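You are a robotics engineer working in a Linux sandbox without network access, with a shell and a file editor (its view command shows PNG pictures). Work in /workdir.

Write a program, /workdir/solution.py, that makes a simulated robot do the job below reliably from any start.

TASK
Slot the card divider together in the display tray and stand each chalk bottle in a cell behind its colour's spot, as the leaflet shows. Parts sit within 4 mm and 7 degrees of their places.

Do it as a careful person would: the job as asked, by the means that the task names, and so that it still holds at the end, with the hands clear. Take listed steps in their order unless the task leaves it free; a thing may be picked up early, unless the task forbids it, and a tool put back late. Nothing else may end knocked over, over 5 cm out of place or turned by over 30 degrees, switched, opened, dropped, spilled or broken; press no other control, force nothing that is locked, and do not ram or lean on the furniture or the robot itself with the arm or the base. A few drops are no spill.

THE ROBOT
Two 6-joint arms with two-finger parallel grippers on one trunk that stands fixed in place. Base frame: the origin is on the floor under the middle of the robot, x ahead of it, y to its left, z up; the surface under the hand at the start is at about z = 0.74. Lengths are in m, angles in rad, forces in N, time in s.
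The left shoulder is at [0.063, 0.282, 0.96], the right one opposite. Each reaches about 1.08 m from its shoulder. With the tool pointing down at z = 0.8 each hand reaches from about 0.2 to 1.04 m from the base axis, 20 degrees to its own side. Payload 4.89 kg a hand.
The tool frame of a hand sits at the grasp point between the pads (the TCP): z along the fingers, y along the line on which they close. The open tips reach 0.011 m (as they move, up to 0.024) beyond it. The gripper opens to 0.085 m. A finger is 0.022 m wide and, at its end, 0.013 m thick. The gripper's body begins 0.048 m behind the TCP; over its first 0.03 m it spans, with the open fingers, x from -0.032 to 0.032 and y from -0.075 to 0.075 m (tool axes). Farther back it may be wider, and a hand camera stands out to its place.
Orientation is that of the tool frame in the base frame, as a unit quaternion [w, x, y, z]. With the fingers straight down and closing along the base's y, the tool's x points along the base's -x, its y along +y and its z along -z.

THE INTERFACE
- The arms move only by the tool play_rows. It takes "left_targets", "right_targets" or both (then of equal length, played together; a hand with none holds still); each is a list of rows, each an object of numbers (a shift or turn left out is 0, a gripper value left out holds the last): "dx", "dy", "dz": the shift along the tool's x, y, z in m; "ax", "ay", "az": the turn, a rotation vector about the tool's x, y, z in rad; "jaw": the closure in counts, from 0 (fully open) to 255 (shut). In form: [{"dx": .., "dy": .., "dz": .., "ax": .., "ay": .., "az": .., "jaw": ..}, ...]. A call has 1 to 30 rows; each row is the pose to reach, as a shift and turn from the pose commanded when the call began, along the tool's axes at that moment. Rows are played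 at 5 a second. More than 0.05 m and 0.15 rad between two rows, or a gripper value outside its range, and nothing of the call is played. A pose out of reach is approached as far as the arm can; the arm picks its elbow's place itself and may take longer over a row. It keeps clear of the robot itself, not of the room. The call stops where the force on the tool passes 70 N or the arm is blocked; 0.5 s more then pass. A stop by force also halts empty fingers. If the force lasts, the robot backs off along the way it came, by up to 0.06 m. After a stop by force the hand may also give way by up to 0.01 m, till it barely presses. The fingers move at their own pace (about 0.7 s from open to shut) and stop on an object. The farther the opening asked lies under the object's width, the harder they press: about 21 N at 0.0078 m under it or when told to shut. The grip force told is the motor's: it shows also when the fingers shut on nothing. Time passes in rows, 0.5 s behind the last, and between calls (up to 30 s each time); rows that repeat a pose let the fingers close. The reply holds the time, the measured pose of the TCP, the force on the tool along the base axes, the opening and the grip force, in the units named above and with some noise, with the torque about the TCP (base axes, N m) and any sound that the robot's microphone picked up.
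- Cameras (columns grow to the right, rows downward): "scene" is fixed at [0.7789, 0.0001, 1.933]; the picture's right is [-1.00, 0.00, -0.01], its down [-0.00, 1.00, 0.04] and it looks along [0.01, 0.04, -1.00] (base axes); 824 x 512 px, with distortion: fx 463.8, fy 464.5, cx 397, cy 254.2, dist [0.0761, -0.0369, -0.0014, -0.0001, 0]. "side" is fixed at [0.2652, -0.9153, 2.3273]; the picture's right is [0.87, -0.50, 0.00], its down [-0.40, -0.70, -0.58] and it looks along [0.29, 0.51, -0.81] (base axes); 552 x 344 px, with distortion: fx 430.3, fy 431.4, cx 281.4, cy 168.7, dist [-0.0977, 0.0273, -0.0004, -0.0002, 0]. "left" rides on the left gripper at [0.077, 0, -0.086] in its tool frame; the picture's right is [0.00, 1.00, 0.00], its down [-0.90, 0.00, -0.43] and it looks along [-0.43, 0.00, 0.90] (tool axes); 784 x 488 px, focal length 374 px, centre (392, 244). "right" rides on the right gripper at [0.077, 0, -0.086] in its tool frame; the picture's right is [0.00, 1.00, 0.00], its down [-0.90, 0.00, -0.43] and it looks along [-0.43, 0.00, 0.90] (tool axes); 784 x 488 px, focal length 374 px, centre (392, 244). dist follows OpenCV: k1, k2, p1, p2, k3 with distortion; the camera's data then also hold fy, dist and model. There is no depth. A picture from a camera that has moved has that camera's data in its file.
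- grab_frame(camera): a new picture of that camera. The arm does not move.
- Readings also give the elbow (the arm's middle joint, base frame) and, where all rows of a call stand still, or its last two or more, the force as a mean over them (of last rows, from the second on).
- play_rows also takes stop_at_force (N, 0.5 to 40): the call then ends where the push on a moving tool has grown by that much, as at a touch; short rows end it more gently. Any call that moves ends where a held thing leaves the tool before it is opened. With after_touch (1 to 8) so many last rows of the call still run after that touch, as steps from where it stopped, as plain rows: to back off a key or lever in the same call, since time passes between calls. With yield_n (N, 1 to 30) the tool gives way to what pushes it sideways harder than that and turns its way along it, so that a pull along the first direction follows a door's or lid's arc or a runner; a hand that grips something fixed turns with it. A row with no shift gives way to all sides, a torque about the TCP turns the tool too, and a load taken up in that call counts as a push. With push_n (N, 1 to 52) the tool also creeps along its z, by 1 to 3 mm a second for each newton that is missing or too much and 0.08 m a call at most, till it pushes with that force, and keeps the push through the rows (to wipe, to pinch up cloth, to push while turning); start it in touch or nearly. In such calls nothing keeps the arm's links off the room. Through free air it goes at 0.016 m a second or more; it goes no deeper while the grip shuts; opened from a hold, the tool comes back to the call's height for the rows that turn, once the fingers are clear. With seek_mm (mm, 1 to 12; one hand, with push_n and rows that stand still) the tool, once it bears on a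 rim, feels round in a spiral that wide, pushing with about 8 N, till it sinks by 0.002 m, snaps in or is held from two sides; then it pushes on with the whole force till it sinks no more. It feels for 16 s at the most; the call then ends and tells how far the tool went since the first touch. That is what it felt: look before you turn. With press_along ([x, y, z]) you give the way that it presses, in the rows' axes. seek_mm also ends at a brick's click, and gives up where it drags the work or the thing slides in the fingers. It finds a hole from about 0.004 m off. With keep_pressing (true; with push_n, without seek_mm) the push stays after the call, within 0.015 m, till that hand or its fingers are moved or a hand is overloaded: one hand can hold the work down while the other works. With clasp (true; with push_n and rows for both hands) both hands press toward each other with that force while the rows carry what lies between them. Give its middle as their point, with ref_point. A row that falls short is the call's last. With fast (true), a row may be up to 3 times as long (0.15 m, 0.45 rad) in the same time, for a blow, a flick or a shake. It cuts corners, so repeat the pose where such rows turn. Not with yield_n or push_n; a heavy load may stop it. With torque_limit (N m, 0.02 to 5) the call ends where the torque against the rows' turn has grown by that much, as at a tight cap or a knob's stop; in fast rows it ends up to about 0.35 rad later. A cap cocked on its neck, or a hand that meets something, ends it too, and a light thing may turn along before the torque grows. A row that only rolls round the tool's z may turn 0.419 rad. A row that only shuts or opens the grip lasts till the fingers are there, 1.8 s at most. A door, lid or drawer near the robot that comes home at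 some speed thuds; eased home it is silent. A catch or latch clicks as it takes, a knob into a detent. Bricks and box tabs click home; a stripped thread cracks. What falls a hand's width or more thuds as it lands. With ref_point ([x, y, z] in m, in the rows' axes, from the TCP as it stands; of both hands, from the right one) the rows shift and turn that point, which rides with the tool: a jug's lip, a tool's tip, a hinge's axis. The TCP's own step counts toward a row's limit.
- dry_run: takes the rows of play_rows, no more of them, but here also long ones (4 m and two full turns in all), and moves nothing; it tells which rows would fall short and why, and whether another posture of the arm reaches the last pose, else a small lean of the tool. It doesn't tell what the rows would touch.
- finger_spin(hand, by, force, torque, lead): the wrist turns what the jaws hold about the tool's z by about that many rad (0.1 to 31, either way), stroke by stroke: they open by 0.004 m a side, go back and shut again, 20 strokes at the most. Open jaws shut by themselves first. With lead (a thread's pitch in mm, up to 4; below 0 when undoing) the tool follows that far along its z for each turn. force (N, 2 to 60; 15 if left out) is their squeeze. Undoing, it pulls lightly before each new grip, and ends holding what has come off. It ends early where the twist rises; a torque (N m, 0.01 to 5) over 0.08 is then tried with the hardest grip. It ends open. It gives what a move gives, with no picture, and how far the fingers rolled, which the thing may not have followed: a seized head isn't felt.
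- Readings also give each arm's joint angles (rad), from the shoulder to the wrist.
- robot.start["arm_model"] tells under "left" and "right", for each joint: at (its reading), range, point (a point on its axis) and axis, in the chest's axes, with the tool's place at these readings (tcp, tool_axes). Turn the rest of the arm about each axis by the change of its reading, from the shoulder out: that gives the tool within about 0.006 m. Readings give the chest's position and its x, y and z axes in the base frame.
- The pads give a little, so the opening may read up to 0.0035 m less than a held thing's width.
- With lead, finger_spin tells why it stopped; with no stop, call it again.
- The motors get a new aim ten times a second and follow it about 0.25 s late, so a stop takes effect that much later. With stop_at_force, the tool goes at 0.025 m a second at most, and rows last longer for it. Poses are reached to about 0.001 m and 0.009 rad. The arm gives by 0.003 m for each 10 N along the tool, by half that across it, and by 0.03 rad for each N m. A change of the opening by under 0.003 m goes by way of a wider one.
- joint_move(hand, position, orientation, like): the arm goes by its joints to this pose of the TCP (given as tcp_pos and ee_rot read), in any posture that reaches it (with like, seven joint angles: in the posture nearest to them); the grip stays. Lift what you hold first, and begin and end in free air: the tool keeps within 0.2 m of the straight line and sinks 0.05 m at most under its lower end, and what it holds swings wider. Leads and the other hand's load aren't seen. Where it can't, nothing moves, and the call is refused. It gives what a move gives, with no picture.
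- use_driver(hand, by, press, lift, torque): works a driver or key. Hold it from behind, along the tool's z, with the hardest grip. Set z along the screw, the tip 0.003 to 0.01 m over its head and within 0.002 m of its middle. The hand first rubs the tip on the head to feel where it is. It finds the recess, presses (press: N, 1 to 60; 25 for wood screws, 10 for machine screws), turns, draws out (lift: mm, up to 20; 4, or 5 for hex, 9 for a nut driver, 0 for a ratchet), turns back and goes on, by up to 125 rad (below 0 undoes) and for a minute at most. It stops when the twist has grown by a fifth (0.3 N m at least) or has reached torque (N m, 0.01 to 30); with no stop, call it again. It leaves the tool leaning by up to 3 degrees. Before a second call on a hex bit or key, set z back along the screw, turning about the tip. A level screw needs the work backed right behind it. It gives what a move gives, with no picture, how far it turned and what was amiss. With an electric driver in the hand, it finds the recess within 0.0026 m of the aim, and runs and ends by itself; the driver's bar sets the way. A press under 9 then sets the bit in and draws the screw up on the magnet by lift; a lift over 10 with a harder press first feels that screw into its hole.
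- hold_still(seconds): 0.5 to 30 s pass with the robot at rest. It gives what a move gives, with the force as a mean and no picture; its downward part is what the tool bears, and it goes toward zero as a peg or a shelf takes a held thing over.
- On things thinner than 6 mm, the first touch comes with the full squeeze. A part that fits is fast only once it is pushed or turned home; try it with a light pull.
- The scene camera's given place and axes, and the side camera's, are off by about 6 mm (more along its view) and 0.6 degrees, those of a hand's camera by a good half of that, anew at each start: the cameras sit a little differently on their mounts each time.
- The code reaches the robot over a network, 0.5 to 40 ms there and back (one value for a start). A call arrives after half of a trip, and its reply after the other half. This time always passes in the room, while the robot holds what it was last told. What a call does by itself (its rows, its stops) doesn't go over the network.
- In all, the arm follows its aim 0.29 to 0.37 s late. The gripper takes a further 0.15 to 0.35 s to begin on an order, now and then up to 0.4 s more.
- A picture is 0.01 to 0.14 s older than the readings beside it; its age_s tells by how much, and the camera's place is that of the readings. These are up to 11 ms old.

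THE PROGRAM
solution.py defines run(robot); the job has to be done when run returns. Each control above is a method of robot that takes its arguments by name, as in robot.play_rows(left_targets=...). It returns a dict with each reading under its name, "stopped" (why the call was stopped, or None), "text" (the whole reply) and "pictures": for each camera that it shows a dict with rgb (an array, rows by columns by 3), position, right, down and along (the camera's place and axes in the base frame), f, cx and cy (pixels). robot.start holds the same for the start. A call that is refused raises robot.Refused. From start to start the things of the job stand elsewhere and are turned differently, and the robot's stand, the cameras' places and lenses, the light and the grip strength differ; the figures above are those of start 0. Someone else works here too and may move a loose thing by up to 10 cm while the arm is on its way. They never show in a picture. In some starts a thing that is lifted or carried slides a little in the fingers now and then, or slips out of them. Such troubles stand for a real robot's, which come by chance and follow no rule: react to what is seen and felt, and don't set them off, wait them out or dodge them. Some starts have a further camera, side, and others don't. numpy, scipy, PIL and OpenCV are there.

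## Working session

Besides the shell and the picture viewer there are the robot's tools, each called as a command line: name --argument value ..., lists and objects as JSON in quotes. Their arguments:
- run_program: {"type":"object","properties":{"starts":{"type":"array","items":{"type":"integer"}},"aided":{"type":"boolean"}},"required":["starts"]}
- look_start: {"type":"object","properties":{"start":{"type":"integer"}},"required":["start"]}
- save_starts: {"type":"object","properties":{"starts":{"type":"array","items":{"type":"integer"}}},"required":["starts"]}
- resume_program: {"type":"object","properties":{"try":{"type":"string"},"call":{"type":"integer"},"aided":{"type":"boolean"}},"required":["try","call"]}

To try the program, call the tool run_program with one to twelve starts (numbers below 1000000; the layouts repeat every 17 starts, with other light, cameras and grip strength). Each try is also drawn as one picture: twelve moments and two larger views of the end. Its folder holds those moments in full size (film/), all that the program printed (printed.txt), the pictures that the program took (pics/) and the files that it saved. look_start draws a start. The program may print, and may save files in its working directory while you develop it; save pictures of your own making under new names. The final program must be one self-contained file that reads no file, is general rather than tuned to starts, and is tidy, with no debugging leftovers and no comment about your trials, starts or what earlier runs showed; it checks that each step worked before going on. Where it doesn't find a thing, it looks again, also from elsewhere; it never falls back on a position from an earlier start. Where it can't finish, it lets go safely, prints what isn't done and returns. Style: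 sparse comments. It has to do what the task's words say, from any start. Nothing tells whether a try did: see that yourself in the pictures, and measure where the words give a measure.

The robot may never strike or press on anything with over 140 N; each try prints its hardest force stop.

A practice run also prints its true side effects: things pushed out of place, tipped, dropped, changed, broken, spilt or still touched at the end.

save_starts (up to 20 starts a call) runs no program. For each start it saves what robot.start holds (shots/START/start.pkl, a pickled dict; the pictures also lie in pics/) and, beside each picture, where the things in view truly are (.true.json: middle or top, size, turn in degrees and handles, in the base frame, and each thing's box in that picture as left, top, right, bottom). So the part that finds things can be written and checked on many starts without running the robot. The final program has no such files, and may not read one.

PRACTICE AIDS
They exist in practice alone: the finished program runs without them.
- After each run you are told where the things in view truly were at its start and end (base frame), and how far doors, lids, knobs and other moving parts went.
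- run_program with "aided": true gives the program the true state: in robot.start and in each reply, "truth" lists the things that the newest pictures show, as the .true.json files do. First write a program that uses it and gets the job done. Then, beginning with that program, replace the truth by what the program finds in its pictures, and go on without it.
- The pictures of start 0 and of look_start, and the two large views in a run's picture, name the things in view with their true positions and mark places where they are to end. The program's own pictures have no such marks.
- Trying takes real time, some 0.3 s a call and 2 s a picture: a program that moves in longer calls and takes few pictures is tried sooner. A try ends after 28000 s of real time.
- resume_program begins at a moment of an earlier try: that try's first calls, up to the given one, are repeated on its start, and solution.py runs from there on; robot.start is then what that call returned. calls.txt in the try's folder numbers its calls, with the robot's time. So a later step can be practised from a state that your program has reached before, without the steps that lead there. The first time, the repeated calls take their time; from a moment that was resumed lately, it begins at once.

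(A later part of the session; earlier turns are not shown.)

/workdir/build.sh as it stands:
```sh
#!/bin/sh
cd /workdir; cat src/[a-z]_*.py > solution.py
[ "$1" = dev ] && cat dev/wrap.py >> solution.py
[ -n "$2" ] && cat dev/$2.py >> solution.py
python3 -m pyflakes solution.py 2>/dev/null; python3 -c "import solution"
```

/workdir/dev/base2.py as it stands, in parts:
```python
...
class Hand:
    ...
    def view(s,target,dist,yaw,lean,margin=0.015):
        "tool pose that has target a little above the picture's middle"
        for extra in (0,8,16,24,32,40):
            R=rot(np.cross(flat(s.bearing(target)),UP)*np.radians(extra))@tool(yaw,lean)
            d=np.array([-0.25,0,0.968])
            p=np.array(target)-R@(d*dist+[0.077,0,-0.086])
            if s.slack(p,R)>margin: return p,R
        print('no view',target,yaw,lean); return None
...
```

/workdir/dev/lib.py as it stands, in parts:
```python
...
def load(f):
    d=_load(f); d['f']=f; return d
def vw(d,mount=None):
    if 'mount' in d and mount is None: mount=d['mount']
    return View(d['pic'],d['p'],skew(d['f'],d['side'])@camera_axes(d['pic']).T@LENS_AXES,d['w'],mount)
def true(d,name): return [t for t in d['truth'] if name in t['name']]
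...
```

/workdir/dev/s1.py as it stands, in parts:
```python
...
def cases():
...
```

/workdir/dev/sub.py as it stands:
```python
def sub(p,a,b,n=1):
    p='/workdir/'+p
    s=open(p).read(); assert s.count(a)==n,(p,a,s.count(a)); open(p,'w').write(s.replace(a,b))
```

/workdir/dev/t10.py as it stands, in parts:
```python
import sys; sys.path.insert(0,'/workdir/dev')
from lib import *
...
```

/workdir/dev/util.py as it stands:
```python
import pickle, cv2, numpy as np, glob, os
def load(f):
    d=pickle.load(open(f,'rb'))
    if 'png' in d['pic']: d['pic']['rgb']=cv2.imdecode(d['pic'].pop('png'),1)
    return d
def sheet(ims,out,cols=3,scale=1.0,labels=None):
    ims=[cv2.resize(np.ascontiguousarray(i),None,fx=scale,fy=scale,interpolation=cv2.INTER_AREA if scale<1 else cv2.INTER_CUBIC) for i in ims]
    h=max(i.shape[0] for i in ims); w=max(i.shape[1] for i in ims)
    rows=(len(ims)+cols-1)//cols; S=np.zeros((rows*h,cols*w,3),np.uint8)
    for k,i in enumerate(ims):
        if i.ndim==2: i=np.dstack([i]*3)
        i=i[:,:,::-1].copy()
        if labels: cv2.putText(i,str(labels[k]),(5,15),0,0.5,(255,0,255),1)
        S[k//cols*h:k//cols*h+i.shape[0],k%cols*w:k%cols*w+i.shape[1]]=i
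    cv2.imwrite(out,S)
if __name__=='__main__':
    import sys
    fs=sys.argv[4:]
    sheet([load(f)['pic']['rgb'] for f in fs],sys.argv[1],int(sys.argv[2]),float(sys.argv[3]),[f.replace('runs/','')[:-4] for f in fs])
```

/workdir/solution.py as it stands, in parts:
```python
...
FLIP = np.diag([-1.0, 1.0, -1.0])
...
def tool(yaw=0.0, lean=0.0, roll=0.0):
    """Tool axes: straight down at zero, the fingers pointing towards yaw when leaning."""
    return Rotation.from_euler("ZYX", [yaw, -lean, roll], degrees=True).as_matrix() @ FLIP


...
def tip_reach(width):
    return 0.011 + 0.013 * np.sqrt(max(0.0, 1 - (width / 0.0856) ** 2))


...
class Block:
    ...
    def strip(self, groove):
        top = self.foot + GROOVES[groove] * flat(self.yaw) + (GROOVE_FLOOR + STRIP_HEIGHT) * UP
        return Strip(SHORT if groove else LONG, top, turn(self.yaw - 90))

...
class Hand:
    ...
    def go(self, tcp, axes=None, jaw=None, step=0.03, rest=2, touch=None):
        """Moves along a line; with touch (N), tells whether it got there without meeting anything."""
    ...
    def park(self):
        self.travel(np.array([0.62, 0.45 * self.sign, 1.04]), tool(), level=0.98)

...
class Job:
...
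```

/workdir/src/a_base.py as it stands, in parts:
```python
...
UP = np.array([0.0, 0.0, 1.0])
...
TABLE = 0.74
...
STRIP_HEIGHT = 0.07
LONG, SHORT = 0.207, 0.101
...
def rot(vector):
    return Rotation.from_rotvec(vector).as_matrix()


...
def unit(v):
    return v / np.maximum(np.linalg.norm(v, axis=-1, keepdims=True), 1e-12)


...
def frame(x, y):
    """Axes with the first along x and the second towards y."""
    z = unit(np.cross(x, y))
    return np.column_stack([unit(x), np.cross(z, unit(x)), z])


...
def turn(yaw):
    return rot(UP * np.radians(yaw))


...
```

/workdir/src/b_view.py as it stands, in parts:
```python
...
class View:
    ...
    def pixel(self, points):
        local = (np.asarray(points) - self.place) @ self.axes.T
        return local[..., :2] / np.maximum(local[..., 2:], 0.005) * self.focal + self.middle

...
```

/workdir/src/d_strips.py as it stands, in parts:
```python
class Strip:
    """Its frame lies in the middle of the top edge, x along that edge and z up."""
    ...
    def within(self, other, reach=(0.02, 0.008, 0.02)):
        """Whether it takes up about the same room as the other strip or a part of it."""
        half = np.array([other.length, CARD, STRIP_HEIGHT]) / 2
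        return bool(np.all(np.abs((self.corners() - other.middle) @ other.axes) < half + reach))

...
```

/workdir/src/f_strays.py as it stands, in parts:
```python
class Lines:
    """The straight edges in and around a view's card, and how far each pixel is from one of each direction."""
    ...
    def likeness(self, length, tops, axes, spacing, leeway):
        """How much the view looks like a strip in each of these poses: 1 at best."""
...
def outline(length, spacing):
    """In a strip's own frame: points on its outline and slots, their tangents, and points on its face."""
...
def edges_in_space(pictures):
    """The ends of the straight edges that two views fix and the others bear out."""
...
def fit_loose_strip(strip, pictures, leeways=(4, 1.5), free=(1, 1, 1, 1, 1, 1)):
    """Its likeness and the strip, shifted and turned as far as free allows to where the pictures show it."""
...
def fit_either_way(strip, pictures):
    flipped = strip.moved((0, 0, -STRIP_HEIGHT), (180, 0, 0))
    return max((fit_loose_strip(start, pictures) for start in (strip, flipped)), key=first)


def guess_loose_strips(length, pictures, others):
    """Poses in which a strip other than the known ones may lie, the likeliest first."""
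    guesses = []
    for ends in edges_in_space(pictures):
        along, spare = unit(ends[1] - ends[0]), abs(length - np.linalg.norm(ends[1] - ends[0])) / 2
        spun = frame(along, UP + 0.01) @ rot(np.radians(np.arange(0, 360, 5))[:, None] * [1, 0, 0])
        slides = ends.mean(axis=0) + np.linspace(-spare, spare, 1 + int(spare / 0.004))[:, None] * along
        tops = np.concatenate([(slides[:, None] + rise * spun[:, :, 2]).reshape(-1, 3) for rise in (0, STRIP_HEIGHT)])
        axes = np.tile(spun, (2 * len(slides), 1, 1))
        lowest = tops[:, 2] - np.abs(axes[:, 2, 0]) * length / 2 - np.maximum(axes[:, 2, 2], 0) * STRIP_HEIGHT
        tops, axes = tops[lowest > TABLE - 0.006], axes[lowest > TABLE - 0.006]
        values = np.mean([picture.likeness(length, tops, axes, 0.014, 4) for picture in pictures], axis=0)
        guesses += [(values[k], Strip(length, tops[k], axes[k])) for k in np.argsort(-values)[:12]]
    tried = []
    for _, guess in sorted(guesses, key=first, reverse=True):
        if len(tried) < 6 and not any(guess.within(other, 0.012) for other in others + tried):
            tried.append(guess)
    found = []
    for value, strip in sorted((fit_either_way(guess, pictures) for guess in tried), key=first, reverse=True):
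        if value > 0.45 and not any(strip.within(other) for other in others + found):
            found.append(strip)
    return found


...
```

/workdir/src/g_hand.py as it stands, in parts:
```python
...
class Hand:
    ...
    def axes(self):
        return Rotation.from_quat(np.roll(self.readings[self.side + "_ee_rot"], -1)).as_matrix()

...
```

```bash
cd /workdir && for s in 9 10 11 12; do echo "=== $s"; sed -n '/DROPPED\|^LOST/,$p' runs/022_start$s/log.txt | grep -v "^TEXT\|felt\|^STRIP\|feel\|^>> plan\|^>> hand\|^>> lift\|^>> search" | sed "s/set_short_strip\/carry_strip\///; s/('long ', [^)]*), //" | cut -c1-390 | head -42; done
```

```text
=== 9
DROPPED call 99 2 [('short', [0.84, 0.103, 0.785], 0.0, 0), ('short', [0.874, 0.41, 0.765], -111.0, 90), ('short', [0.952, 0.389, 0.783], -111.0, 4)]
Not finished: a strip that slipped away was not found. Still to place: 2 of the 4 strips and 8 of the 8 bottles.
aim errors [0.5746 0.7109 0.6075] [1.354  1.9045 1.4907] cpu 125 clock 793.3 calls 362 pics 97
=== 10
DROPPED call 98 2 [('short', [0.789, 0.103, 0.785], 0.0, 0), ('short', [0.808, 0.292, 0.782], -91.0, 58), ('short', [0.838, 0.294, 0.783], -91.0, 7)]
<< search_strip call 134 Strip(101 mid [0.8081 0.2918 0.7819] yaw 89 pitch -1 tilt 59) [('short', [0.789, 0.103, 0.785], 0.0, 0), ('short', [0.808, 0.292, 0.782], -91.0, 58), ('short', [0.838, 0.294, 0.783], -91.0, 7)]
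<< plan_lift call 134 None [('short', [0.789, 0.103, 0.785], 0.0, 0), ('short', [0.808, 0.292, 0.782], -91.0, 58), ('short', [0.838, 0.294, 0.783], -91.0, 7)]
MOVED 320.7 take_strip/take_strip/pinch short divider strip [0.808, 0.292, 0.782] [0.797, 0.292, 0.765] -91.0 -94.0 90 R [0.6207, -0.4504, 1.0401] L [0.8369, 0.2945, 0.8301]
call 144 take_strip/take_strip/pinch grip True 0.0027
grip 320.7 short divider strip 0.0027 32.1 [-91.   0.  -0.] [-0.4 -0.7 47.1]
MOVED 337.5 set_short_strip short divider strip [0.788, 0.049, 0.814] [0.789, 0.051, 0.785] 0.0 0.0 1 R [0.6207, -0.4504, 1.0401] L [0.7881, 0.0494, 0.861]
STOP 345.4 set_short_strip/press stopped in row 19 (left hand): the force on the to L [0.7893, 0.0497, 0.8439] R [0.6207, -0.4504, 1.0401]
<< search_strip call 194 Strip(101 mid [0.7973 0.2922 0.7657] yaw 86 pitch -0 tilt 89) [('short', [0.788, 0.103, 0.785], 0.0, 0), ('short', [0.797, 0.292, 0.765], -94.0, 90), ('short', [0.789, 0.051, 0.785], 0.0, 1)]
<< plan_lift call 194 (([0.797  0.2924 0.7872], R[86. -0. -1.], (0.08, 0.07)), (([0.7131 0.2766 0.9685], R[-35.  30. -35.]), Strip(101 mid [0.7131 0.2614 0.9533] yaw -35 pitch 30 tilt 60), ([ 0.048  -0.     -0.0065], R[180.  45.   0.]))) [('short', [0.788, 0.103, 0.785], 0.0, 0), ('short', [0.797, 0.292, 0.765], -94.0, 90), ('short', [0.789, 0.051, 0.785], 0.0, 1)]
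call 199 take_stray/lift_stray grip True 0.0703
grip 443.0 short divider strip 0.0703 36.3 [86. -0. -0.] [ 0.  -0.5 14.7]
<< lift_stray call 200 True [('short', [0.788, 0.103, 0.785], 0.0, 0), ('short', [0.798, 0.292, 0.985], -94.0, 91), ('short', [0.789, 0.051, 0.785], 0.0, 1)]
STOP 448.7 take_stray stopped in row 3 (left hand): the held thing left  L [0.7972, 0.2925, 0.9993] R [0.6207, -0.4504, 1.0401]
SLID 448.7 after 5.7 s dz 0.219 short divider strip [  45.2   -3.4 -219.6] [0.843, 0.289, 0.765] -94.0 90 [0.764, 0.767] 0.0253
LOST 448.7 call 201 take_stray [0.7972 0.2925 0.9993]
<< search_strip call 237 Strip(101 mid [0.8431 0.2888 0.7658] yaw 86 pitch -1 tilt 89) [('short', [0.788, 0.103, 0.785], 0.0, 0), ('short', [0.843, 0.289, 0.765], -94.0, 90), ('short', [0.789, 0.051, 0.785], 0.0, 1)]
<< plan_lift call 237 (([0.8427 0.2891 0.7873], R[86. -1. -1.], (0.08, 0.07)), (([0.7131 0.2766 0.9685], R[-35.  30. -35.]), Strip(101 mid [0.7131 0.2614 0.9533] yaw -35 pitch 30 tilt 60), ([ 0.048  -0.     -0.0065], R[180.  45.   0.]))) [('short', [0.788, 0.103, 0.785], 0.0, 0), ('short', [0.843, 0.289, 0.765], -94.0, 90), ('short', [0.789, 0.051, 0.785], 0.0, 1)]
MOVED 539.1 take_stray/lift_stray short divider strip [0.843, 0.289, 0.765] [0.864, 0.287, 0.765] -94.0 -93.0 90 R [0.6197, -0.4506, 1.0406] L [0.843, 0.2881, 0.7903]
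call 242 take_stray/lift_stray grip False 0.0
MOVED 541.9 take_stray/lift_stray short divider strip [0.864, 0.287, 0.765] [0.859, 0.287, 0.765] -93.0 -94.0 90 R [0.6207, -0.4506, 1.0401] L [0.8439, 0.2884, 0.7909]
<< lift_stray call 244 False [('short', [0.788, 0.103, 0.785], 0.0, 0), ('short', [0.859, 0.287, 0.765], -94.0, 90), ('short', [0.789, 0.051, 0.785], 0.0, 1)]
<< search_strip call 279 Strip(101 mid [0.8592 0.2876 0.7659] yaw -93 pitch -0 tilt 89) [('short', [0.788, 0.103, 0.785], 0.0, 0), ('short', [0.859, 0.287, 0.765], -94.0, 90), ('short', [0.789, 0.051, 0.785], 0.0, 1)]
<< plan_lift call 279 (([0.8588 0.2876 0.7873], R[-93.  -0.   1.], (0.08, 0.07)), (([0.7269 0.2766 0.9685], R[-145.   30.   35.]), Strip(101 mid [0.7269 0.2614 0.9533] yaw -145 pitch 30 tilt 60), ([ 0.048  -0.     -0.0065], R[180.  45.   0.]))) [('short', [0.788, 0.103, 0.785], 0.0, 0), ('short', [0.859, 0.287, 0.765], -94.0, 90), ('short', [0.789, 0.051, 0.785], 0.0, 1)]
MOVED 640.9 take_stray/lift_stray short divider strip [0.859, 0.287, 0.765] [0.879, 0.286, 0.766] -94.0 -94.0 90 R [0.6199, -0.4508, 1.0405] L [0.8596, 0.2873, 0.7886]
call 285 take_stray/lift_stray grip False 0.0324
MOVED 643.9 take_stray/lift_stray short divider strip [0.879, 0.286, 0.766] [0.892, 0.285, 0.765] -94.0 -94.0 90 R [0.6206, -0.4504, 1.04] L [0.8599, 0.2877, 0.7895]
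<< lift_stray call 287 False [('short', [0.788, 0.103, 0.785], 0.0, 0), ('short', [0.892, 0.285, 0.765], -94.0, 90), ('short', [0.789, 0.051, 0.785], 0.0, 1)]
<< search_strip call 322 Strip(101 mid [0.8922 0.2851 0.7652] yaw 85 pitch -1 tilt 90) [('short', [0.788, 0.103, 0.785], 0.0, 0), ('short', [0.892, 0.285, 0.765], -94.0, 90), ('short', [0.789, 0.051, 0.785], 0.0, 1)]
<< plan_lift call 322 (([0.8922 0.2853 0.7867], R[85. -1. -0.], (0.08, 0.07)), (([0.7131 0.2766 0.9685], R[-35.  30. -35.]), Strip(101 mid [0.7131 0.2614 0.9533] yaw -35 pitch 30 tilt 60), ([ 0.048  -0.     -0.0065], R[180.  45.   0.]))) [('short', [0.788, 0.103, 0.785], 0.0, 0), ('short', [0.892, 0.285, 0.765], -94.0, 90), ('short', [0.789, 0.051, 0.785], 0.0, 1)]
call 327 take_stray/lift_stray grip True 0.0703
grip 737.5 short divider strip 0.0703 36.6 [86. -0.  0.] [-0.6 -0.2 15.2]
<< lift_stray call 328 True [('short', [0.788, 0.103, 0.785], 0.0, 0), ('short', [0.892, 0.286, 0.985], -95.0, 89), ('short', [0.789, 0.051, 0.785], 0.0, 1)]
call 341 take_stray/hand_over grip True 0.0032
grip 780.8 short divider strip 0.0032 32.2 [180.  -2. -44.] [-11.3  -0.7  56.7]
<< hand_over call 344 True [('short', [0.788, 0.103, 0.785], 0.0, 0), ('short', [0.713, 0.26, 0.953], 146.0, 60), ('short', [0.789, 0.051, 0.785], 0.0, 1)]
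call 353 take_stray/hand_back/pinch grip True 0.0029
grip 817.5 short divider strip 0.0029 31.3 [-105.   -0.    0.] [ 0.  -0.3 33.2]
<< hand_back call 357 ([ 0.7886 -0.0033  0.8181], R[ 0.  1. -0.]) [('short', [0.788, 0.103, 0.785], 0.0, 0), ('short', [0.72, 0.25, 0.942], 75.0, 1), ('short', [0.789, 0.051, 0.785], 0.0, 1)]
MOVED 845.0 set_short_strip short divider strip [0.79, -0.004, 0.813] [0.788, -0.004, 0.785] 180.0 180.0 0 R [0.6196, -0.4495, 1.0402] L [0.7893, -0.0038, 0.8461]
STOP 852.0 set_short_strip/press stopped in row 14 (left hand): the force on the to L [0.7891, -0.0036, 0.8438] R [0.6196, -0.4495, 1.0402]
The divider is built and all bottles stand in their cells.
=== 11
DROPPED call 122 3 [('short', [0.79, -0.048, 0.785], 0.0, 0), ('short', [0.789, -0.101, 0.785], 0.0, 0), ('short', [0.953, 0.222, 0.765], -66.0, 90)]
<< search_strip call 159 Strip(101 mid [0.9527 0.2229 0.7663] yaw 115 pitch -1 tilt 87) [('short', [0.79, -0.048, 0.785], 0.0, 0), ('short', [0.789, -0.101, 0.785], 0.0, 0), ('short', [0.953, 0.222, 0.765], -66.0, 90)]
<< plan_lift call 159 (([0.9516 0.2226 0.7878], R[115.  -1.  -3.], (0.08, 0.07)), (([0.7131 0.1266 0.9685], R[-35.  30. -35.]), Strip(101 mid [0.7131 0.1114 0.9533] yaw -35 pitch 30 tilt 60), ([ 0.048  -0.     -0.0065], R[180.  45.   0.]))) [('short', [0.79, -0.048, 0.785], 0.0, 0), ('short', [0.789, -0.101, 0.785], 0.0, 0), ('short', [0.953, 0.222, 0.765], -66.0, 90)]
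MOVED 360.7 take_stray/lift_stray short divider strip [0.953, 0.222, 0.765] [0.974, 0.23, 0.765] -66.0 -63.0 90 R [0.6192, -0.45, 1.0403] L [0.9518, 0.2219, 0.7895]
call 164 take_stray/lift_stray grip False 0.0249
MOVED 363.6 take_stray/lift_stray short divider strip [0.974, 0.23, 0.765] [0.987, 0.238, 0.765] -63.0 -57.0 90 R [0.62, -0.4498, 1.0399] L [0.9521, 0.2212, 0.7909]
<< lift_stray call 166 False [('short', [0.79, -0.048, 0.785], 0.0, 0), ('short', [0.789, -0.101, 0.785], 0.0, 0), ('short', [0.987, 0.238, 0.765], -57.0, 90)]
<< search_strip call 202 Strip(101 mid [0.9872 0.2384 0.7657] yaw 123 pitch -0 tilt 90) [('short', [0.79, -0.048, 0.785], 0.0, 0), ('short', [0.789, -0.101, 0.785], 0.0, 0), ('short', [0.987, 0.238, 0.765], -57.0, 90)]
<< plan_lift call 202 (([0.9844 0.2427 0.7889], R[123. -12.  -0.], (0.08, 0.07)), (([0.722  0.1253 0.9679], R[-57.  27. -32.]), Strip(101 mid [0.7167 0.1108 0.9499] yaw -49 pitch 37 tilt 62), ([ 0.048  -0.     -0.0065], R[180.  45.   0.]))) [('short', [0.79, -0.048, 0.785], 0.0, 0), ('short', [0.789, -0.101, 0.785], 0.0, 0), ('short', [0.987, 0.238, 0.765], -57.0, 90)]
call 207 take_stray/lift_stray grip True 0.07
grip 465.9 short divider strip 0.07 27.9 [123. -12.   0.] [-0.4 -0.  16.5]
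<< lift_stray call 208 True [('short', [0.79, -0.048, 0.785], 0.0, 0), ('short', [0.789, -0.101, 0.785], 0.0, 0), ('short', [0.951, 0.24, 0.983], -57.0, 90)]
call 220 take_stray/hand_over grip True 0.0034
grip 508.4 short divider strip 0.0034 22.9 [167.  -6. -40.] [-13.1   0.4  54.4]
<< hand_over call 223 True [('short', [0.79, -0.048, 0.785], 0.0, 0), ('short', [0.789, -0.101, 0.785], 0.0, 0), ('short', [0.717, 0.111, 0.949], 132.0, 62)]
call 232 take_stray/hand_back/pinch grip True 0.0033
grip 543.5 short divider strip 0.0033 22.6 [-105.   15.    0.] [ 5.6  0.3 33.2]
<< hand_back call 235 ([ 0.7859 -0.1539  0.8188], R[ 0. 15.  0.]) [('short', [0.79, -0.048, 0.785], 0.0, 0), ('short', [0.789, -0.101, 0.785], 0.0, 0), ('short', [0.721, 0.1, 0.944], 75.0, 0)]
MOVED 568.5 set_short_strip short divider strip [0.789, -0.154, 0.813] [0.79, -0.154, 0.785] 180.0 180.0 0 R [0.6202, -0.4502, 1.04] L [0.7863, -0.1536, 0.8466]
STOP 575.2 set_short_strip/press stopped in row 13 (left hand): the force on the to L [0.7831, -0.1541, 0.8457] R [0.6202, -0.4502, 1.04]
The divider is built and all bottles stand in their cells.
aim errors [0.3858 0.3988 1.3374] [0.8526 0.913  1.4941] cpu 61 clock 594.1 calls 255 pics 54
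=== 12
LOST 159.5 call 65 set_short_strip/carry_strip [0.7903 0.074  0.9203]
<< search_strip call 95 Strip(101 mid [0.792  0.1156 0.7579] yaw 172 pitch -8 tilt 84) [('short', [0.792, 0.115, 0.758], -8.0, 83), ('short', [0.878, 0.212, 0.783], -56.0, 0), ('short', [0.924, 0.242, 0.783], -56.0, 0)]
call 105 take_strip/take_strip/pinch grip True 0.0027
grip 246.0 short divider strip 0.0027 19.9 [-56.   0.  -0.] [ 1.2  0.7 36.1]
MOVED 263.1 set_short_strip short divider strip [0.791, 0.004, 0.814] [0.79, 0.004, 0.785] 0.0 0.0 0 R [0.7895, -0.1343, 0.8207] L [0.7915, 0.0042, 0.8492]
STOP 270.3 set_short_strip/press stopped in row 15 (left hand): the force on the to L [0.7901, 0.0036, 0.8439] R [0.7895, -0.1343, 0.8207]
call 135 take_strip/take_strip/pinch grip True 0.0029
grip 304.8 short divider strip 0.0029 19.9 [-57.   0.   0.] [ 0.8 -0.3 37. ]
MOVED 311.2 take_strip short divider strip [0.864, 0.113, 0.886] [0.867, 0.081, 0.778] -32.0 -18.0 55 R [0.6191, -0.4494, 1.0404] L [0.8646, 0.1131, 0.9232]
DROPPED call 139 3 [('short', [0.791, 0.115, 0.758], -8.0, 83), ('short', [0.79, 0.004, 0.785], 0.0, 0), ('short', [0.867, 0.081, 0.778], -18.0, 55)]
<< search_strip call 171 Strip(101 mid [0.8669 0.0797 0.7769] yaw -17 pitch -20 tilt 57) [('short', [0.791, 0.115, 0.758], -8.0, 83), ('short', [0.79, 0.004, 0.785], 0.0, 0), ('short', [0.867, 0.081, 0.778], -18.0, 55)]
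<< plan_lift call 171 (([0.8244 0.0919 0.8008], R[-65.  18.  26.], (0.026, 0.003)), (([0.72   0.2003 0.9753], R[-90.  52.   0.]), Strip(101 mid [0.72   0.1507 0.9627] yaw -90 pitch -7 tilt 7), ([ 0.048  -0.     -0.0065], R[180.  45.   0.]))) [('short', [0.791, 0.115, 0.758], -8.0, 83), ('short', [0.79, 0.004, 0.785], 0.0, 0), ('short', [0.867, 0.081, 0.778], -18.0, 55)]
MOVED 405.0 take_stray/lift_stray short divider strip [0.792, 0.115, 0.758] [0.783, 0.112, 0.757] -8.0 -8.0 84 R [0.6199, -0.449, 1.0404] L [0.8253, 0.0934, 0.8051]
call 177 take_stray/lift_stray grip False 0.0131
<< lift_stray call 179 False [('short', [0.783, 0.112, 0.757], -8.0, 84), ('short', [0.79, 0.004, 0.785], 0.0, 0), ('short', [0.868, 0.08, 0.777], -18.0, 53)]
<< search_strip call 210 Strip(101 mid [0.8671 0.0795 0.7762] yaw 162 pitch 16 tilt 55) [('short', [0.783, 0.112, 0.757], -8.0, 84), ('short', [0.79, 0.004, 0.785], 0.0, 0), ('short', [0.868, 0.08, 0.777], -18.0, 53)]
<< plan_lift call 210 (([0.8234 0.0927 0.7972], R[114. -21. -28.], (0.026, 0.003)), (([0.72   0.2003 0.9753], R[ 90. -52.   0.]), Strip(101 mid [0.72   0.1507 0.9627] yaw 90 pitch 7 tilt 7), ([-0.048   0.     -0.0065], R[ 0. 45.  0.]))) [('short', [0.783, 0.112, 0.757], -8.0, 84), ('short', [0.79, 0.004, 0.785], 0.0, 0), ('short', [0.868, 0.08, 0.777], -18.0, 53)]
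call 215 take_stray/lift_stray grip False 0.0129
<< lift_stray call 217 False [('short', [0.782, 0.112, 0.757], -8.0, 84), ('short', [0.79, 0.004, 0.785], 0.0, 0), ('short', [0.869, 0.078, 0.777], -22.0, 52)]
<< search_strip call 249 Strip(101 mid [0.8685 0.0781 0.7773] yaw -22 pitch -17 tilt 53) [('short', [0.782, 0.112, 0.757], -8.0, 84), ('short', [0.79, 0.004, 0.785], 0.0, 0), ('short', [0.869, 0.078, 0.777], -22.0, 52)]
<< plan_lift call 249 (([0.8264 0.0941 0.7995], R[-68.  22.  25.], (0.026, 0.003)), (([0.72   0.2003 0.9753], R[-90.  52.   0.]), Strip(101 mid [0.72   0.1507 0.9627] yaw -90 pitch -7 tilt 7), ([ 0.048  -0.     -0.0065], R[180.  45.   0.]))) [('short', [0.782, 0.112, 0.757], -8.0, 84), ('short', [0.79, 0.004, 0.785], 0.0, 0), ('short', [0.869, 0.078, 0.777], -22.0, 52)]
MOVED 593.4 take_stray/lift_stray short divider strip [0.867, 0.081, 0.778] [0.872, 0.079, 0.78] -18.0 -23.0 42 R [0.6199, -0.449, 1.0404] L [0.8293, 0.0952, 0.8051]
call 255 take_stray/lift_stray grip False 0.0127
MOVED 595.6 take_stray/lift_stray short divider strip [0.872, 0.079, 0.78] [0.872, 0.077, 0.775] -23.0 -32.0 60 R [0.6201, -0.4491, 1.0403] L [0.8294, 0.0952, 0.805]
MOVED 597.3 take_stray/lift_stray short divider strip [0.872, 0.077, 0.775] [0.874, 0.081, 0.762] -32.0 -36.0 79 R [0.6201, -0.449, 1.0402] L [0.8027, 0.103, 0.8432]
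<< lift_stray call 257 False [('short', [0.781, 0.112, 0.757], -8.0, 84), ('short', [0.79, 0.004, 0.785], 0.0, 0), ('short', [0.874, 0.081, 0.762], -36.0, 79)]
<< search_strip call 288 Strip(101 mid [0.8744 0.0804 0.7613] yaw -36 pitch -16 tilt 80) [('short', [0.781, 0.112, 0.757], -8.0, 84), ('short', [0.79, 0.004, 0.785], 0.0, 0), ('short', [0.874, 0.081, 0.762], -36.0, 79)]
<< plan_lift call 288 None [('short', [0.781, 0.112, 0.757], -8.0, 84), ('short', [0.79, 0.004, 0.785], 0.0, 0), ('short', [0.874, 0.081, 0.762], -36.0, 79)]
>> drag_stray call 288 (Strip(101 mid [0.8744 0.0804 0.7613] yaw -36 pitch -16 tilt 80), array)
STOP 682.8 take_stray/drag_stray stopped in row 14 (left hand): the force on the to L [0.8711, 0.0789, 0.7925] R [0.6202, -0.4491, 1.0402]
<< drag_stray call 294 None [('short', [0.781, 0.112, 0.757], -8.0, 84), ('short', [0.79, 0.004, 0.785], 0.0, 0), ('short', [0.875, 0.081, 0.762], -36.0, 79)]
<< search_strip call 326 Strip(101 mid [0.8744 0.0802 0.7616] yaw -36 pitch -16 tilt 80) [('short', [0.781, 0.112, 0.757], -8.0, 84), ('short', [0.79, 0.004, 0.785], 0.0, 0), ('short', [0.875, 0.081, 0.762], -36.0, 79)]
<< plan_lift call 326 None [('short', [0.781, 0.112, 0.757], -8.0, 84), ('short', [0.79, 0.004, 0.785], 0.0, 0), ('short', [0.875, 0.081, 0.762], -36.0, 79)]
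>> drag_stray call 326 (Strip(101 mid [0.8744 0.0802 0.7616] yaw -36 pitch -16 tilt 80), array)
STOP 783.9 take_stray/drag_stray stopped in row 14 (left hand): the force on the to L [0.8718, 0.0792, 0.7922] R [0.6202, -0.4491, 1.0402]
<< drag_stray call 332 None [('short', [0.781, 0.111, 0.757], -8.0, 84), ('short', [0.79, 0.004, 0.785], 0.0, 0), ('short', [0.875, 0.081, 0.761], -36.0, 79)]
<< search_strip call 364 Strip(101 mid [0.8748 0.0805 0.7618] yaw -36 pitch -16 tilt 80) [('short', [0.781, 0.111, 0.757], -8.0, 84), ('short', [0.79, 0.004, 0.785], 0.0, 0), ('short', [0.875, 0.081, 0.761], -36.0, 79)]
<< plan_lift call 364 None [('short', [0.781, 0.111, 0.757], -8.0, 84), ('short', [0.79, 0.004, 0.785], 0.0, 0), ('short', [0.875, 0.081, 0.761], -36.0, 79)]
>> drag_stray call 364 (Strip(101 mid [0.8748 0.0805 0.7618] yaw -36 pitch -16 tilt 80), array)
STOP 883.5 take_stray/drag_stray stopped in row 14 (left hand): the force on the to L [0.8713, 0.0802, 0.7922] R [0.6202, -0.4492, 1.0402]
<< drag_stray call 370 None [('short', [0.781, 0.111, 0.757], -8.0, 84), ('short', [0.79, 0.004, 0.785], 0.0, 0), ('short', [0.876, 0.081, 0.761], -36.0, 79)]
<< search_strip call 402 Strip(101 mid [0.8757 0.08   0.761 ] yaw -36 pitch -16 tilt 80) [('short', [0.781, 0.111, 0.757], -8.0, 84), ('short', [0.79, 0.004, 0.785], 0.0, 0), ('short', [0.876, 0.081, 0.761], -36.0, 79)]
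```

```bash
cd /workdir && cat > dev/s4.py <<'EOF'
import sys; sys.path.insert(0,'dev')
from lib import *
run,k0,k1=sys.argv[1],int(sys.argv[2]),int(sys.argv[3]); c=np.array(eval(sys.argv[4])); name=sys.argv[5] if len(sys.argv)>5 else 'short'
fs=sorted(glob.glob(f'runs/{run}/*search_strip*.pkl'))[k0:k1]
ds=[load(f) for f in fs]; V=[vw(d) for d in ds]; P=[Lines(v) for v in V]
ims=[np.clip(v.rgb*1.3,0,255).astype(np.uint8) for v in V]
t=min([q for d in ds for q in true(d,name)],key=lambda q:np.linalg.norm(q['centre']-c)); print(t); L=SHORT if name=='short' else LONG
cands=[]
for sg in (1,-1):
    ax=turn(t['yaw'])@rot([np.radians(sg*t['tilt']),0,0]); cands.append(fit_either_way(Strip(L,np.array(t['centre'])+0.035*ax[:,2],ax),P[:5]))
v,s=max(cands,key=first); print(v,s.middle,[round(float(p.likeness(L,s.top,s.axes,0.004,1.5)),2) for p in P])
for g in guess_loose_strips(L,P[:5],[]): print(np.round(g.middle*1000),g.axes[2,2],fit_loose_strip(g,P[:5],(1.5,))[0])
out=[]
for im,p in zip(ims,P):
    raw=im.copy()
    cv2.polylines(im,list(np.rint(p.ends*16).astype(np.int32)),False,(0,0,255),shift=4)
    for x in p.view.pixel(s.top+outline(L,0.008)[0]@s.axes.T): cv2.circle(im,(int(round(x[0])),int(round(x[1]))),1,(0,255,0),-1)
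    q=np.clip(p.view.pixel(s.middle).astype(int),(170,130),(614,358)); out.append(np.vstack([x[q[1]-130:q[1]+130,q[0]-170:q[0]+170] for x in (raw,im)]))
sheet(out,'v/a.png',5,1,[f[-25:] for f in fs])
EOF
python3 dev/s4.py 022_start9 2 12 "[0.874,0.41,0.765]"
```

```text
{'name': 'short divider strip', 'centre': [0.874, 0.41, 0.765], 'size': [0.101, 0.003, 0.07], 'yaw': -111.0, 'tilt': 90, 'foot_top_z': [0.764, 0.767]}
0.717019510269165 [0.87 0.41 0.77] [0.72, 0.66, 0.63, 0.69, 0.88, 0.75, 0.7, 0.61, 0.63, 0.72]
[954. 388. 791.] 0.9982736148515404 0.5537214040756225
[909. 432. 762.] 0.033522455963646926 0.5295527815818787
[910. 396. 765.] -0.021407136920579706 0.49327712655067446
[851. 418. 765.] -0.03628621207297318 0.4640037178993225
```

View /workdir/v/a.png

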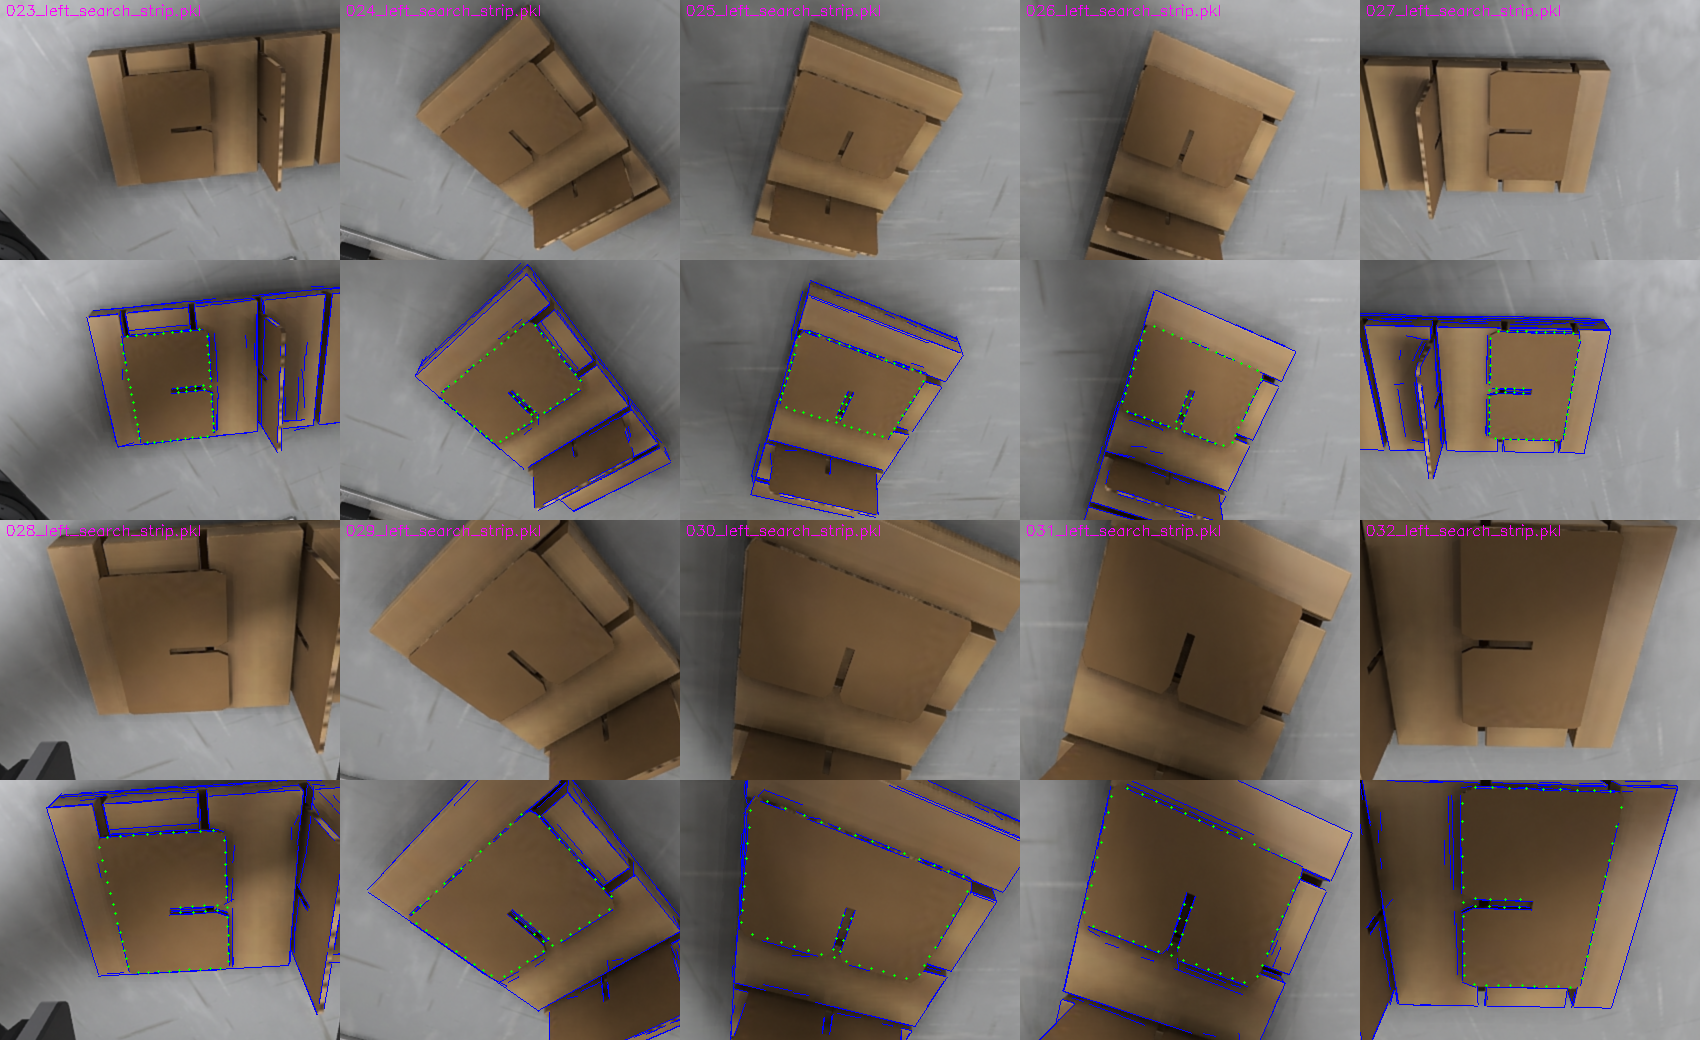

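```bash
cd /workdir && cat > /tmp/t.py <<'EOF'
import sys; sys.path.insert(0,'dev')
from lib import *
import time
fs=sorted(glob.glob(f'runs/022_start9/*search_strip*.pkl'))[2:7]
P=[Lines(vw(load(f))) for f in fs]
ax=turn(-111)@rot([np.radians(90),0,0]); v,s=fit_either_way(Strip(SHORT,np.array([0.874,0.41,0.765])+0.035*ax[:,2],ax),P)
t0=time.time(); E=edges_in_space(P); print(len(E),time.time()-t0)
for k,e in enumerate(E):
    q=(e-s.top)@s.axes*1000
    if np.abs(q[:,1]).max()<6 and (np.abs(q[:,2]).max()<6 or np.abs(q[:,2]+70).max()<6): print(k,q.round().ravel())
print('coarse',np.mean([p.likeness(SHORT,s.top,s.axes,0.014,4) for p in P]))
length=SHORT; pictures=P; guesses=[]
for n,ends in enumerate(E):
    along, spare = unit(ends[1] - ends[0]), abs(length - np.linalg.norm(ends[1] - ends[0])) / 2
    spun = frame(along, UP + 0.01) @ rot(np.radians(np.arange(0, 360, 5))[:, None] * [1, 0, 0])
    slides = ends.mean(axis=0) + np.linspace(-spare, spare, 1 + int(spare / 0.004))[:, None] * along
    tops = np.concatenate([(slides[:, None] + rise * spun[:, :, 2]).reshape(-1, 3) for rise in (0, STRIP_HEIGHT)])
    axes = np.tile(spun, (2 * len(slides), 1, 1))
    lowest = tops[:, 2] - np.abs(axes[:, 2, 0]) * length / 2 - np.maximum(axes[:, 2, 2], 0) * STRIP_HEIGHT
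    tops, axes = tops[lowest > TABLE - 0.006], axes[lowest > TABLE - 0.006]
    if not len(tops): continue
    values = np.mean([picture.likeness(length, tops, axes, 0.014, 4) for picture in pictures], axis=0)
    k=values.argmax(); g=Strip(length,tops[k],axes[k]); guesses.append((values[k],n,g))
for v,n,g in sorted(guesses,key=first,reverse=True)[:25]: print(round(v,2),n,np.round((g.middle-s.middle)@s.axes*1000),round(g.axes[:,1]@s.axes[:,1],2),g.within(s,0.012))
EOF
python3 /tmp/t.py
```

```text
80 1.287278413772583
coarse 0.79385746717453
0.65 39 [ -9.  18. -82.] 0.0 False
0.64 77 [-11.  26. -84.] -0.0 False
0.62 27 [ -6.  30. -81.] 0.09 False
0.61 64 [ -8.  16. -85.] 0.0 False
0.61 48 [-10.  14. -87.] 0.0 False
0.6 42 [-33.  -2. -26.] -1.0 False
0.6 72 [-33.   0. -22.] -0.99 False
0.6 17 [ -7.  32. -81.] 0.08 False
0.59 68 [ -1.  25. -83.] -0.0 False
0.58 3 [ 1. -2. 23.] 1.0 False
0.58 4 [ -8.  33. -80.] 0.09 False
0.58 49 [ -2.  29. -81.] -0.0 False
0.56 22 [ -6.  30. -81.] 0.09 False
0.56 8 [  1.  -1. -42.] 1.0 False
0.56 31 [ 1. -2. 24.] 0.99 False
0.55 25 [ 1.  2. 24.] 1.0 False
0.54 2 [ 18.  -7. -85.] 0.99 False
0.54 73 [ -4.  27. -80.] -0.09 False
0.53 59 [   2.   -1. -106.] -0.98 False
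0.52 14 [ -15.   -9. -110.] 0.97 False
0.52 44 [ 18. -11. -84.] 0.98 False
0.52 1 [   1.  -13. -129.] 0.94 False
0.51 52 [   4.    1. -106.] 0.98 False
0.51 7 [   0.  -14. -131.] 0.97 False
0.51 67 [ -18.   -2. -108.] 0.99 False
```

```bash
cd /workdir && python3 - <<'EOF'
import sys; sys.path.insert(0,'/workdir/dev')
from sub import sub
sub('src/f_strays.py','''    guesses = []
    for ends in edges_in_space(pictures):
        along, spare = unit(ends[1] - ends[0]), abs(length - np.linalg.norm(ends[1] - ends[0])) / 2
        spun = frame(along, UP + 0.01) @ rot(np.radians(np.arange(0, 360, 5))[:, None] * [1, 0, 0])
        slides = ends.mean(axis=0) + np.linspace(-spare, spare, 1 + int(spare / 0.004))[:, None] * along
        tops = np.concatenate([(slides[:, None] + rise * spun[:, :, 2]).reshape(-1, 3) for rise in (0, STRIP_HEIGHT)])
        axes = np.tile(spun, (2 * len(slides), 1, 1))
        lowest = tops[:, 2] - np.abs(axes[:, 2, 0]) * length / 2 - np.maximum(axes[:, 2, 2], 0) * STRIP_HEIGHT
        tops, axes = tops[lowest > TABLE - 0.006], axes[lowest > TABLE - 0.006]
        values = np.mean([picture.likeness(length, tops, axes, 0.014, 4) for picture in pictures], axis=0)
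        guesses += [(values[k], Strip(length, tops[k], axes[k])) for k in np.argsort(-values)[:12]]
    tried = []
    for _, guess in sorted(guesses, key=first, reverse=True):
        if len(tried) < 6 and not any(guess.within(other, 0.012) for other in others + tried):
            tried.append(guess)
''','''    guesses = []
    for ends, lengthwise in itertools.product(edges_in_space(pictures), (True, False)):
        size, other_size = (length, STRIP_HEIGHT) if lengthwise else (STRIP_HEIGHT, length)
        along, spare = unit(ends[1] - ends[0]), abs(size - np.linalg.norm(ends[1] - ends[0])) / 2
        spun = frame(along, UP + 0.01) @ rot(np.radians(np.arange(0, 360, 5))[:, None] * [1, 0, 0])
        slides = ends.mean(axis=0) + np.linspace(-spare, spare, 1 + int(spare / 0.005))[:, None] * along
        middles = (slides[:, None] + other_size / 2 * spun[:, :, 2]).reshape(-1, 3)
        axes = np.tile(spun if lengthwise else spun @ rot([0, np.pi / 2, 0]), (len(slides), 1, 1))
        lowest = middles[:, 2] - np.abs(axes[:, 2]) @ [length / 2, 0, STRIP_HEIGHT / 2]
        resting = np.abs(lowest - TABLE - 0.04) < 0.046
        middles, axes = np.tile(middles[resting], (2, 1)), np.concatenate([axes[resting], axes[resting] @ FLIP])
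        tops = middles + axes[:, :, 2] * STRIP_HEIGHT / 2
        values = np.mean([picture.likeness(length, tops, axes, 0.014, 4) for picture in pictures], axis=0)
        guesses += [(values[k], Strip(length, tops[k], axes[k])) for k in np.argsort(-values)[:12]]
    tried = []
    for _, guess in sorted(guesses, key=first, reverse=True):
        known = any(guess.within(other, (0.02, 0.012, 0.025)) for other in others)
        if len(tried) < 8 and not known and not any(guess.within(other, 0.012) for other in tried):
            tried.append(guess)
''')
EOF
cat > dev/s5.py <<'EOF'
"""benchmark of the loose strip detector; usage: s5.py part parts [cases]"""
import sys,re,time,ast; sys.path.insert(0,'dev')
from s1 import *
def poses(t):
    L=t['size'][0]; return [Strip(L,np.array(t['centre'])+0.035*ax[:,2],ax) for ax in (turn(t['yaw'])@rot([np.radians(sg*t['tilt']),0,0]) for sg in (1,-1))]
def allcases():
    prev={}
    for r,n,ds,block,tray,grooves in cases():
        L=LONG if len(grooves)==3 else SHORT
        T={tuple(t['centre']):t for d in ds for t in true(d,'strip')}.values()
        old=prev.setdefault(r,[])
        c=[t for t in T if abs(t['size'][0]-L)<0.01 and not any(np.linalg.norm(np.array(t['centre'])-block.strip(g).middle)<0.008 for g in grooves) and not any(np.linalg.norm(np.array(t['centre'])-o)<0.006 for o in old)]
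        if len(c)==1 and not old:
            yield r[5:],[d['f'] for d in ds],L,c[0],[block.strip(g) for g in grooves]
        old+= [np.array(t['centre']) for t in c]
    for r in sorted(glob.glob('runs/02[1-9]_start*')+glob.glob('runs/0[3-9]?_start*')):
        fs=sorted(glob.glob(r+'/*.pkl')); groups=[]; last=None
        for f in fs:
            if 'search_strip' in f:
                if not last or 'search_strip' not in last: groups.append([])
                groups[-1].append(f)
            last=f
        seen=[]
        for g in groups:
            g=g[len(g)%5:][:5]
            if len(g)<5: continue
            T=list({tuple(t['centre']):t for f in g for t in true(load(f),'strip')}.values())
            std=lambda t: t['tilt']<9 and 0.781<t['centre'][2]<0.787
            c=[t for t in T if not std(t)]
            if len(c)==1 and not any(np.linalg.norm(np.array(c[0]['centre'])-o)<0.006 for o in seen):
                seen.append(np.array(c[0]['centre'])); yield r[5:],g,c[0]['size'][0],c[0],[poses(dict(t,tilt=0))[0] for t in T if std(t)]
if __name__=='__main__':
    for k,(r,fs,L,t,others) in enumerate(allcases()):
        if k%int(sys.argv[2])!=int(sys.argv[1]) or len(sys.argv)>3 and str(k) not in sys.argv[3:]: continue
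        t0=time.time(); L=LONG if L>0.15 else SHORT; P=[Lines(vw(load(f))) for f in fs]; G=guess_loose_strips(L,P,others)
        ok=[np.linalg.norm(g.middle-t['centre'])<0.006 for g in G]
        print(k,r,'L' if L==LONG else 's','z %.3f tilt %d'%(t['centre'][2],t['tilt']),'OK ' if ok and ok[0] else 'BAD',' '.join('%.2f%s'%(fit_loose_strip(g,P,(1.5,))[0],'*'*int(o)) for g,o in zip(G,ok)),'%.0fs'%(time.time()-t0),flush=True)
EOF
export OMP_NUM_THREADS=1 OPENBLAS_NUM_THREADS=1; (python3 dev/s5.py 0 2 > /tmp/s5a.out 2>&1 &); (python3 dev/s5.py 1 2 > /tmp/s5b.out 2>&1 &)
./build.sh dev; cat >> solution.py <<'EOF'


def _do(self):
    hand = self.left
    robot = hand.robot
    hand.park()
    for w in (0.085, 0.08, 0.076, 0.073, 0.07, 0.06, 0.045, 0.03, 0.0):
        hand.go(np.array([0.65, 0.5, 0.775]), tool(), w)
        hand.go(np.array([0.65, 0.5, 0.74]), step=0.003, touch=3)
        r = robot.hold_still(seconds=0.5)
        print("The tip", w, r["left_grip_width"], "z", r["left_tcp_pos"][2], "aim %.4f" % hand.aim[2], "F", r["left_force"][2], "reach %.4f" % (r["left_tcp_pos"][2] - 0.74), "model %.4f" % tip_reach(w))
Job.do = _do
EOF
```

```text
(no output)
```

run_program --starts '[1]' --aided true

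```text
start 1: the program ran to its end; ended at 60 s after 32 calls; force stops 0; side effects: none; picture: runs/023_start1/film.png
truly, at the start (base frame, m): long divider strip middle [0.804, 0.282, 0.783], turned -70.0 degrees; short divider strip middle [0.649, 0.226, 0.783], turned -70.0 degrees; short divider strip middle [0.701, 0.245, 0.783], turned -70.0 degrees; short divider strip middle [0.753, 0.264, 0.783], turned -70.0 degrees; red chalk bottle middle [0.805, -0.486, 0.795], turned 174.0 degrees; red chalk bottle middle [0.64, -0.518, 0.795], turned -18.0 degrees; yellow chalk bottle middle [0.638, -0.305, 0.795], turned -62.0 degrees; yellow chalk bottle middle [0.948, -0.377, 0.795], turned -119.0 degrees; blue chalk bottle middle [0.719, -0.317, 0.795], turned 34.0 degrees; blue chalk bottle middle [0.858, -0.416, 0.795], turned 78.0 degrees; green chalk bottle middle [0.901, -0.252, 0.795], turned 160.0 degrees; green chalk bottle middle [0.737, -0.398, 0.795], turned -14.0 degrees; grooved block middle [0.727, 0.254, 0.752], turned -70.0 degrees; display tray middle [0.74, -0.1, 0.775], turned -90.0 degrees
truly, at the end (base frame, m): long divider strip middle [0.804, 0.282, 0.783], turned -70.0 degrees; short divider strip middle [0.649, 0.226, 0.783], turned -70.0 degrees; short divider strip middle [0.701, 0.245, 0.783], turned -70.0 degrees; short divider strip middle [0.753, 0.264, 0.783], turned -70.0 degrees; red chalk bottle middle [0.805, -0.486, 0.795], turned 174.0 degrees; red chalk bottle middle [0.64, -0.518, 0.795], turned -18.0 degrees; yellow chalk bottle middle [0.638, -0.305, 0.795], turned -62.0 degrees; yellow chalk bottle middle [0.948, -0.377, 0.795], turned -119.0 degrees; blue chalk bottle middle [0.719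, -0.317, 0.795], turned 34.0 degrees; blue chalk bottle middle [0.858, -0.416, 0.795], turned 78.0 degrees; green chalk bottle middle [0.901, -0.252, 0.795], turned 160.0 degrees; green chalk bottle middle [0.737, -0.398, 0.795], turned -14.0 degrees; grooved block middle [0.727, 0.254, 0.752], turned -70.0 degrees

The tip 0.085 0.0852 z 0.7506 aim 0.7506 F -0.9 reach 0.0106 model 0.0125
The tip 0.08 0.0806 z 0.7528 aim 0.7527 F 0.5 reach 0.0128 model 0.0156
The tip 0.076 0.0764 z 0.7543 aim 0.7543 F 0.3 reach 0.0143 model 0.0170
The tip 0.073 0.0735 z 0.7551 aim 0.7551 F -0.6 reach 0.0151 model 0.0178
The tip 0.07 0.0701 z 0.7561 aim 0.7561 F -0.3 reach 0.0161 model 0.0185
The tip 0.06 0.0602 z 0.7591 aim 0.7588 F 0.1 reach 0.0191 model 0.0203
The tip 0.045 0.0451 z 0.7615 aim 0.7615 F 0.3 reach 0.0215 model 0.0221
The tip 0.03 0.0303 z 0.7634 aim 0.7634 F -0.2 reach 0.0234 model 0.0232
The tip 0.0 0.0001 z 0.7637 aim 0.7637 F -0.3 reach 0.0237 model 0.0240
The divider is built and all bottles stand in their cells.
```

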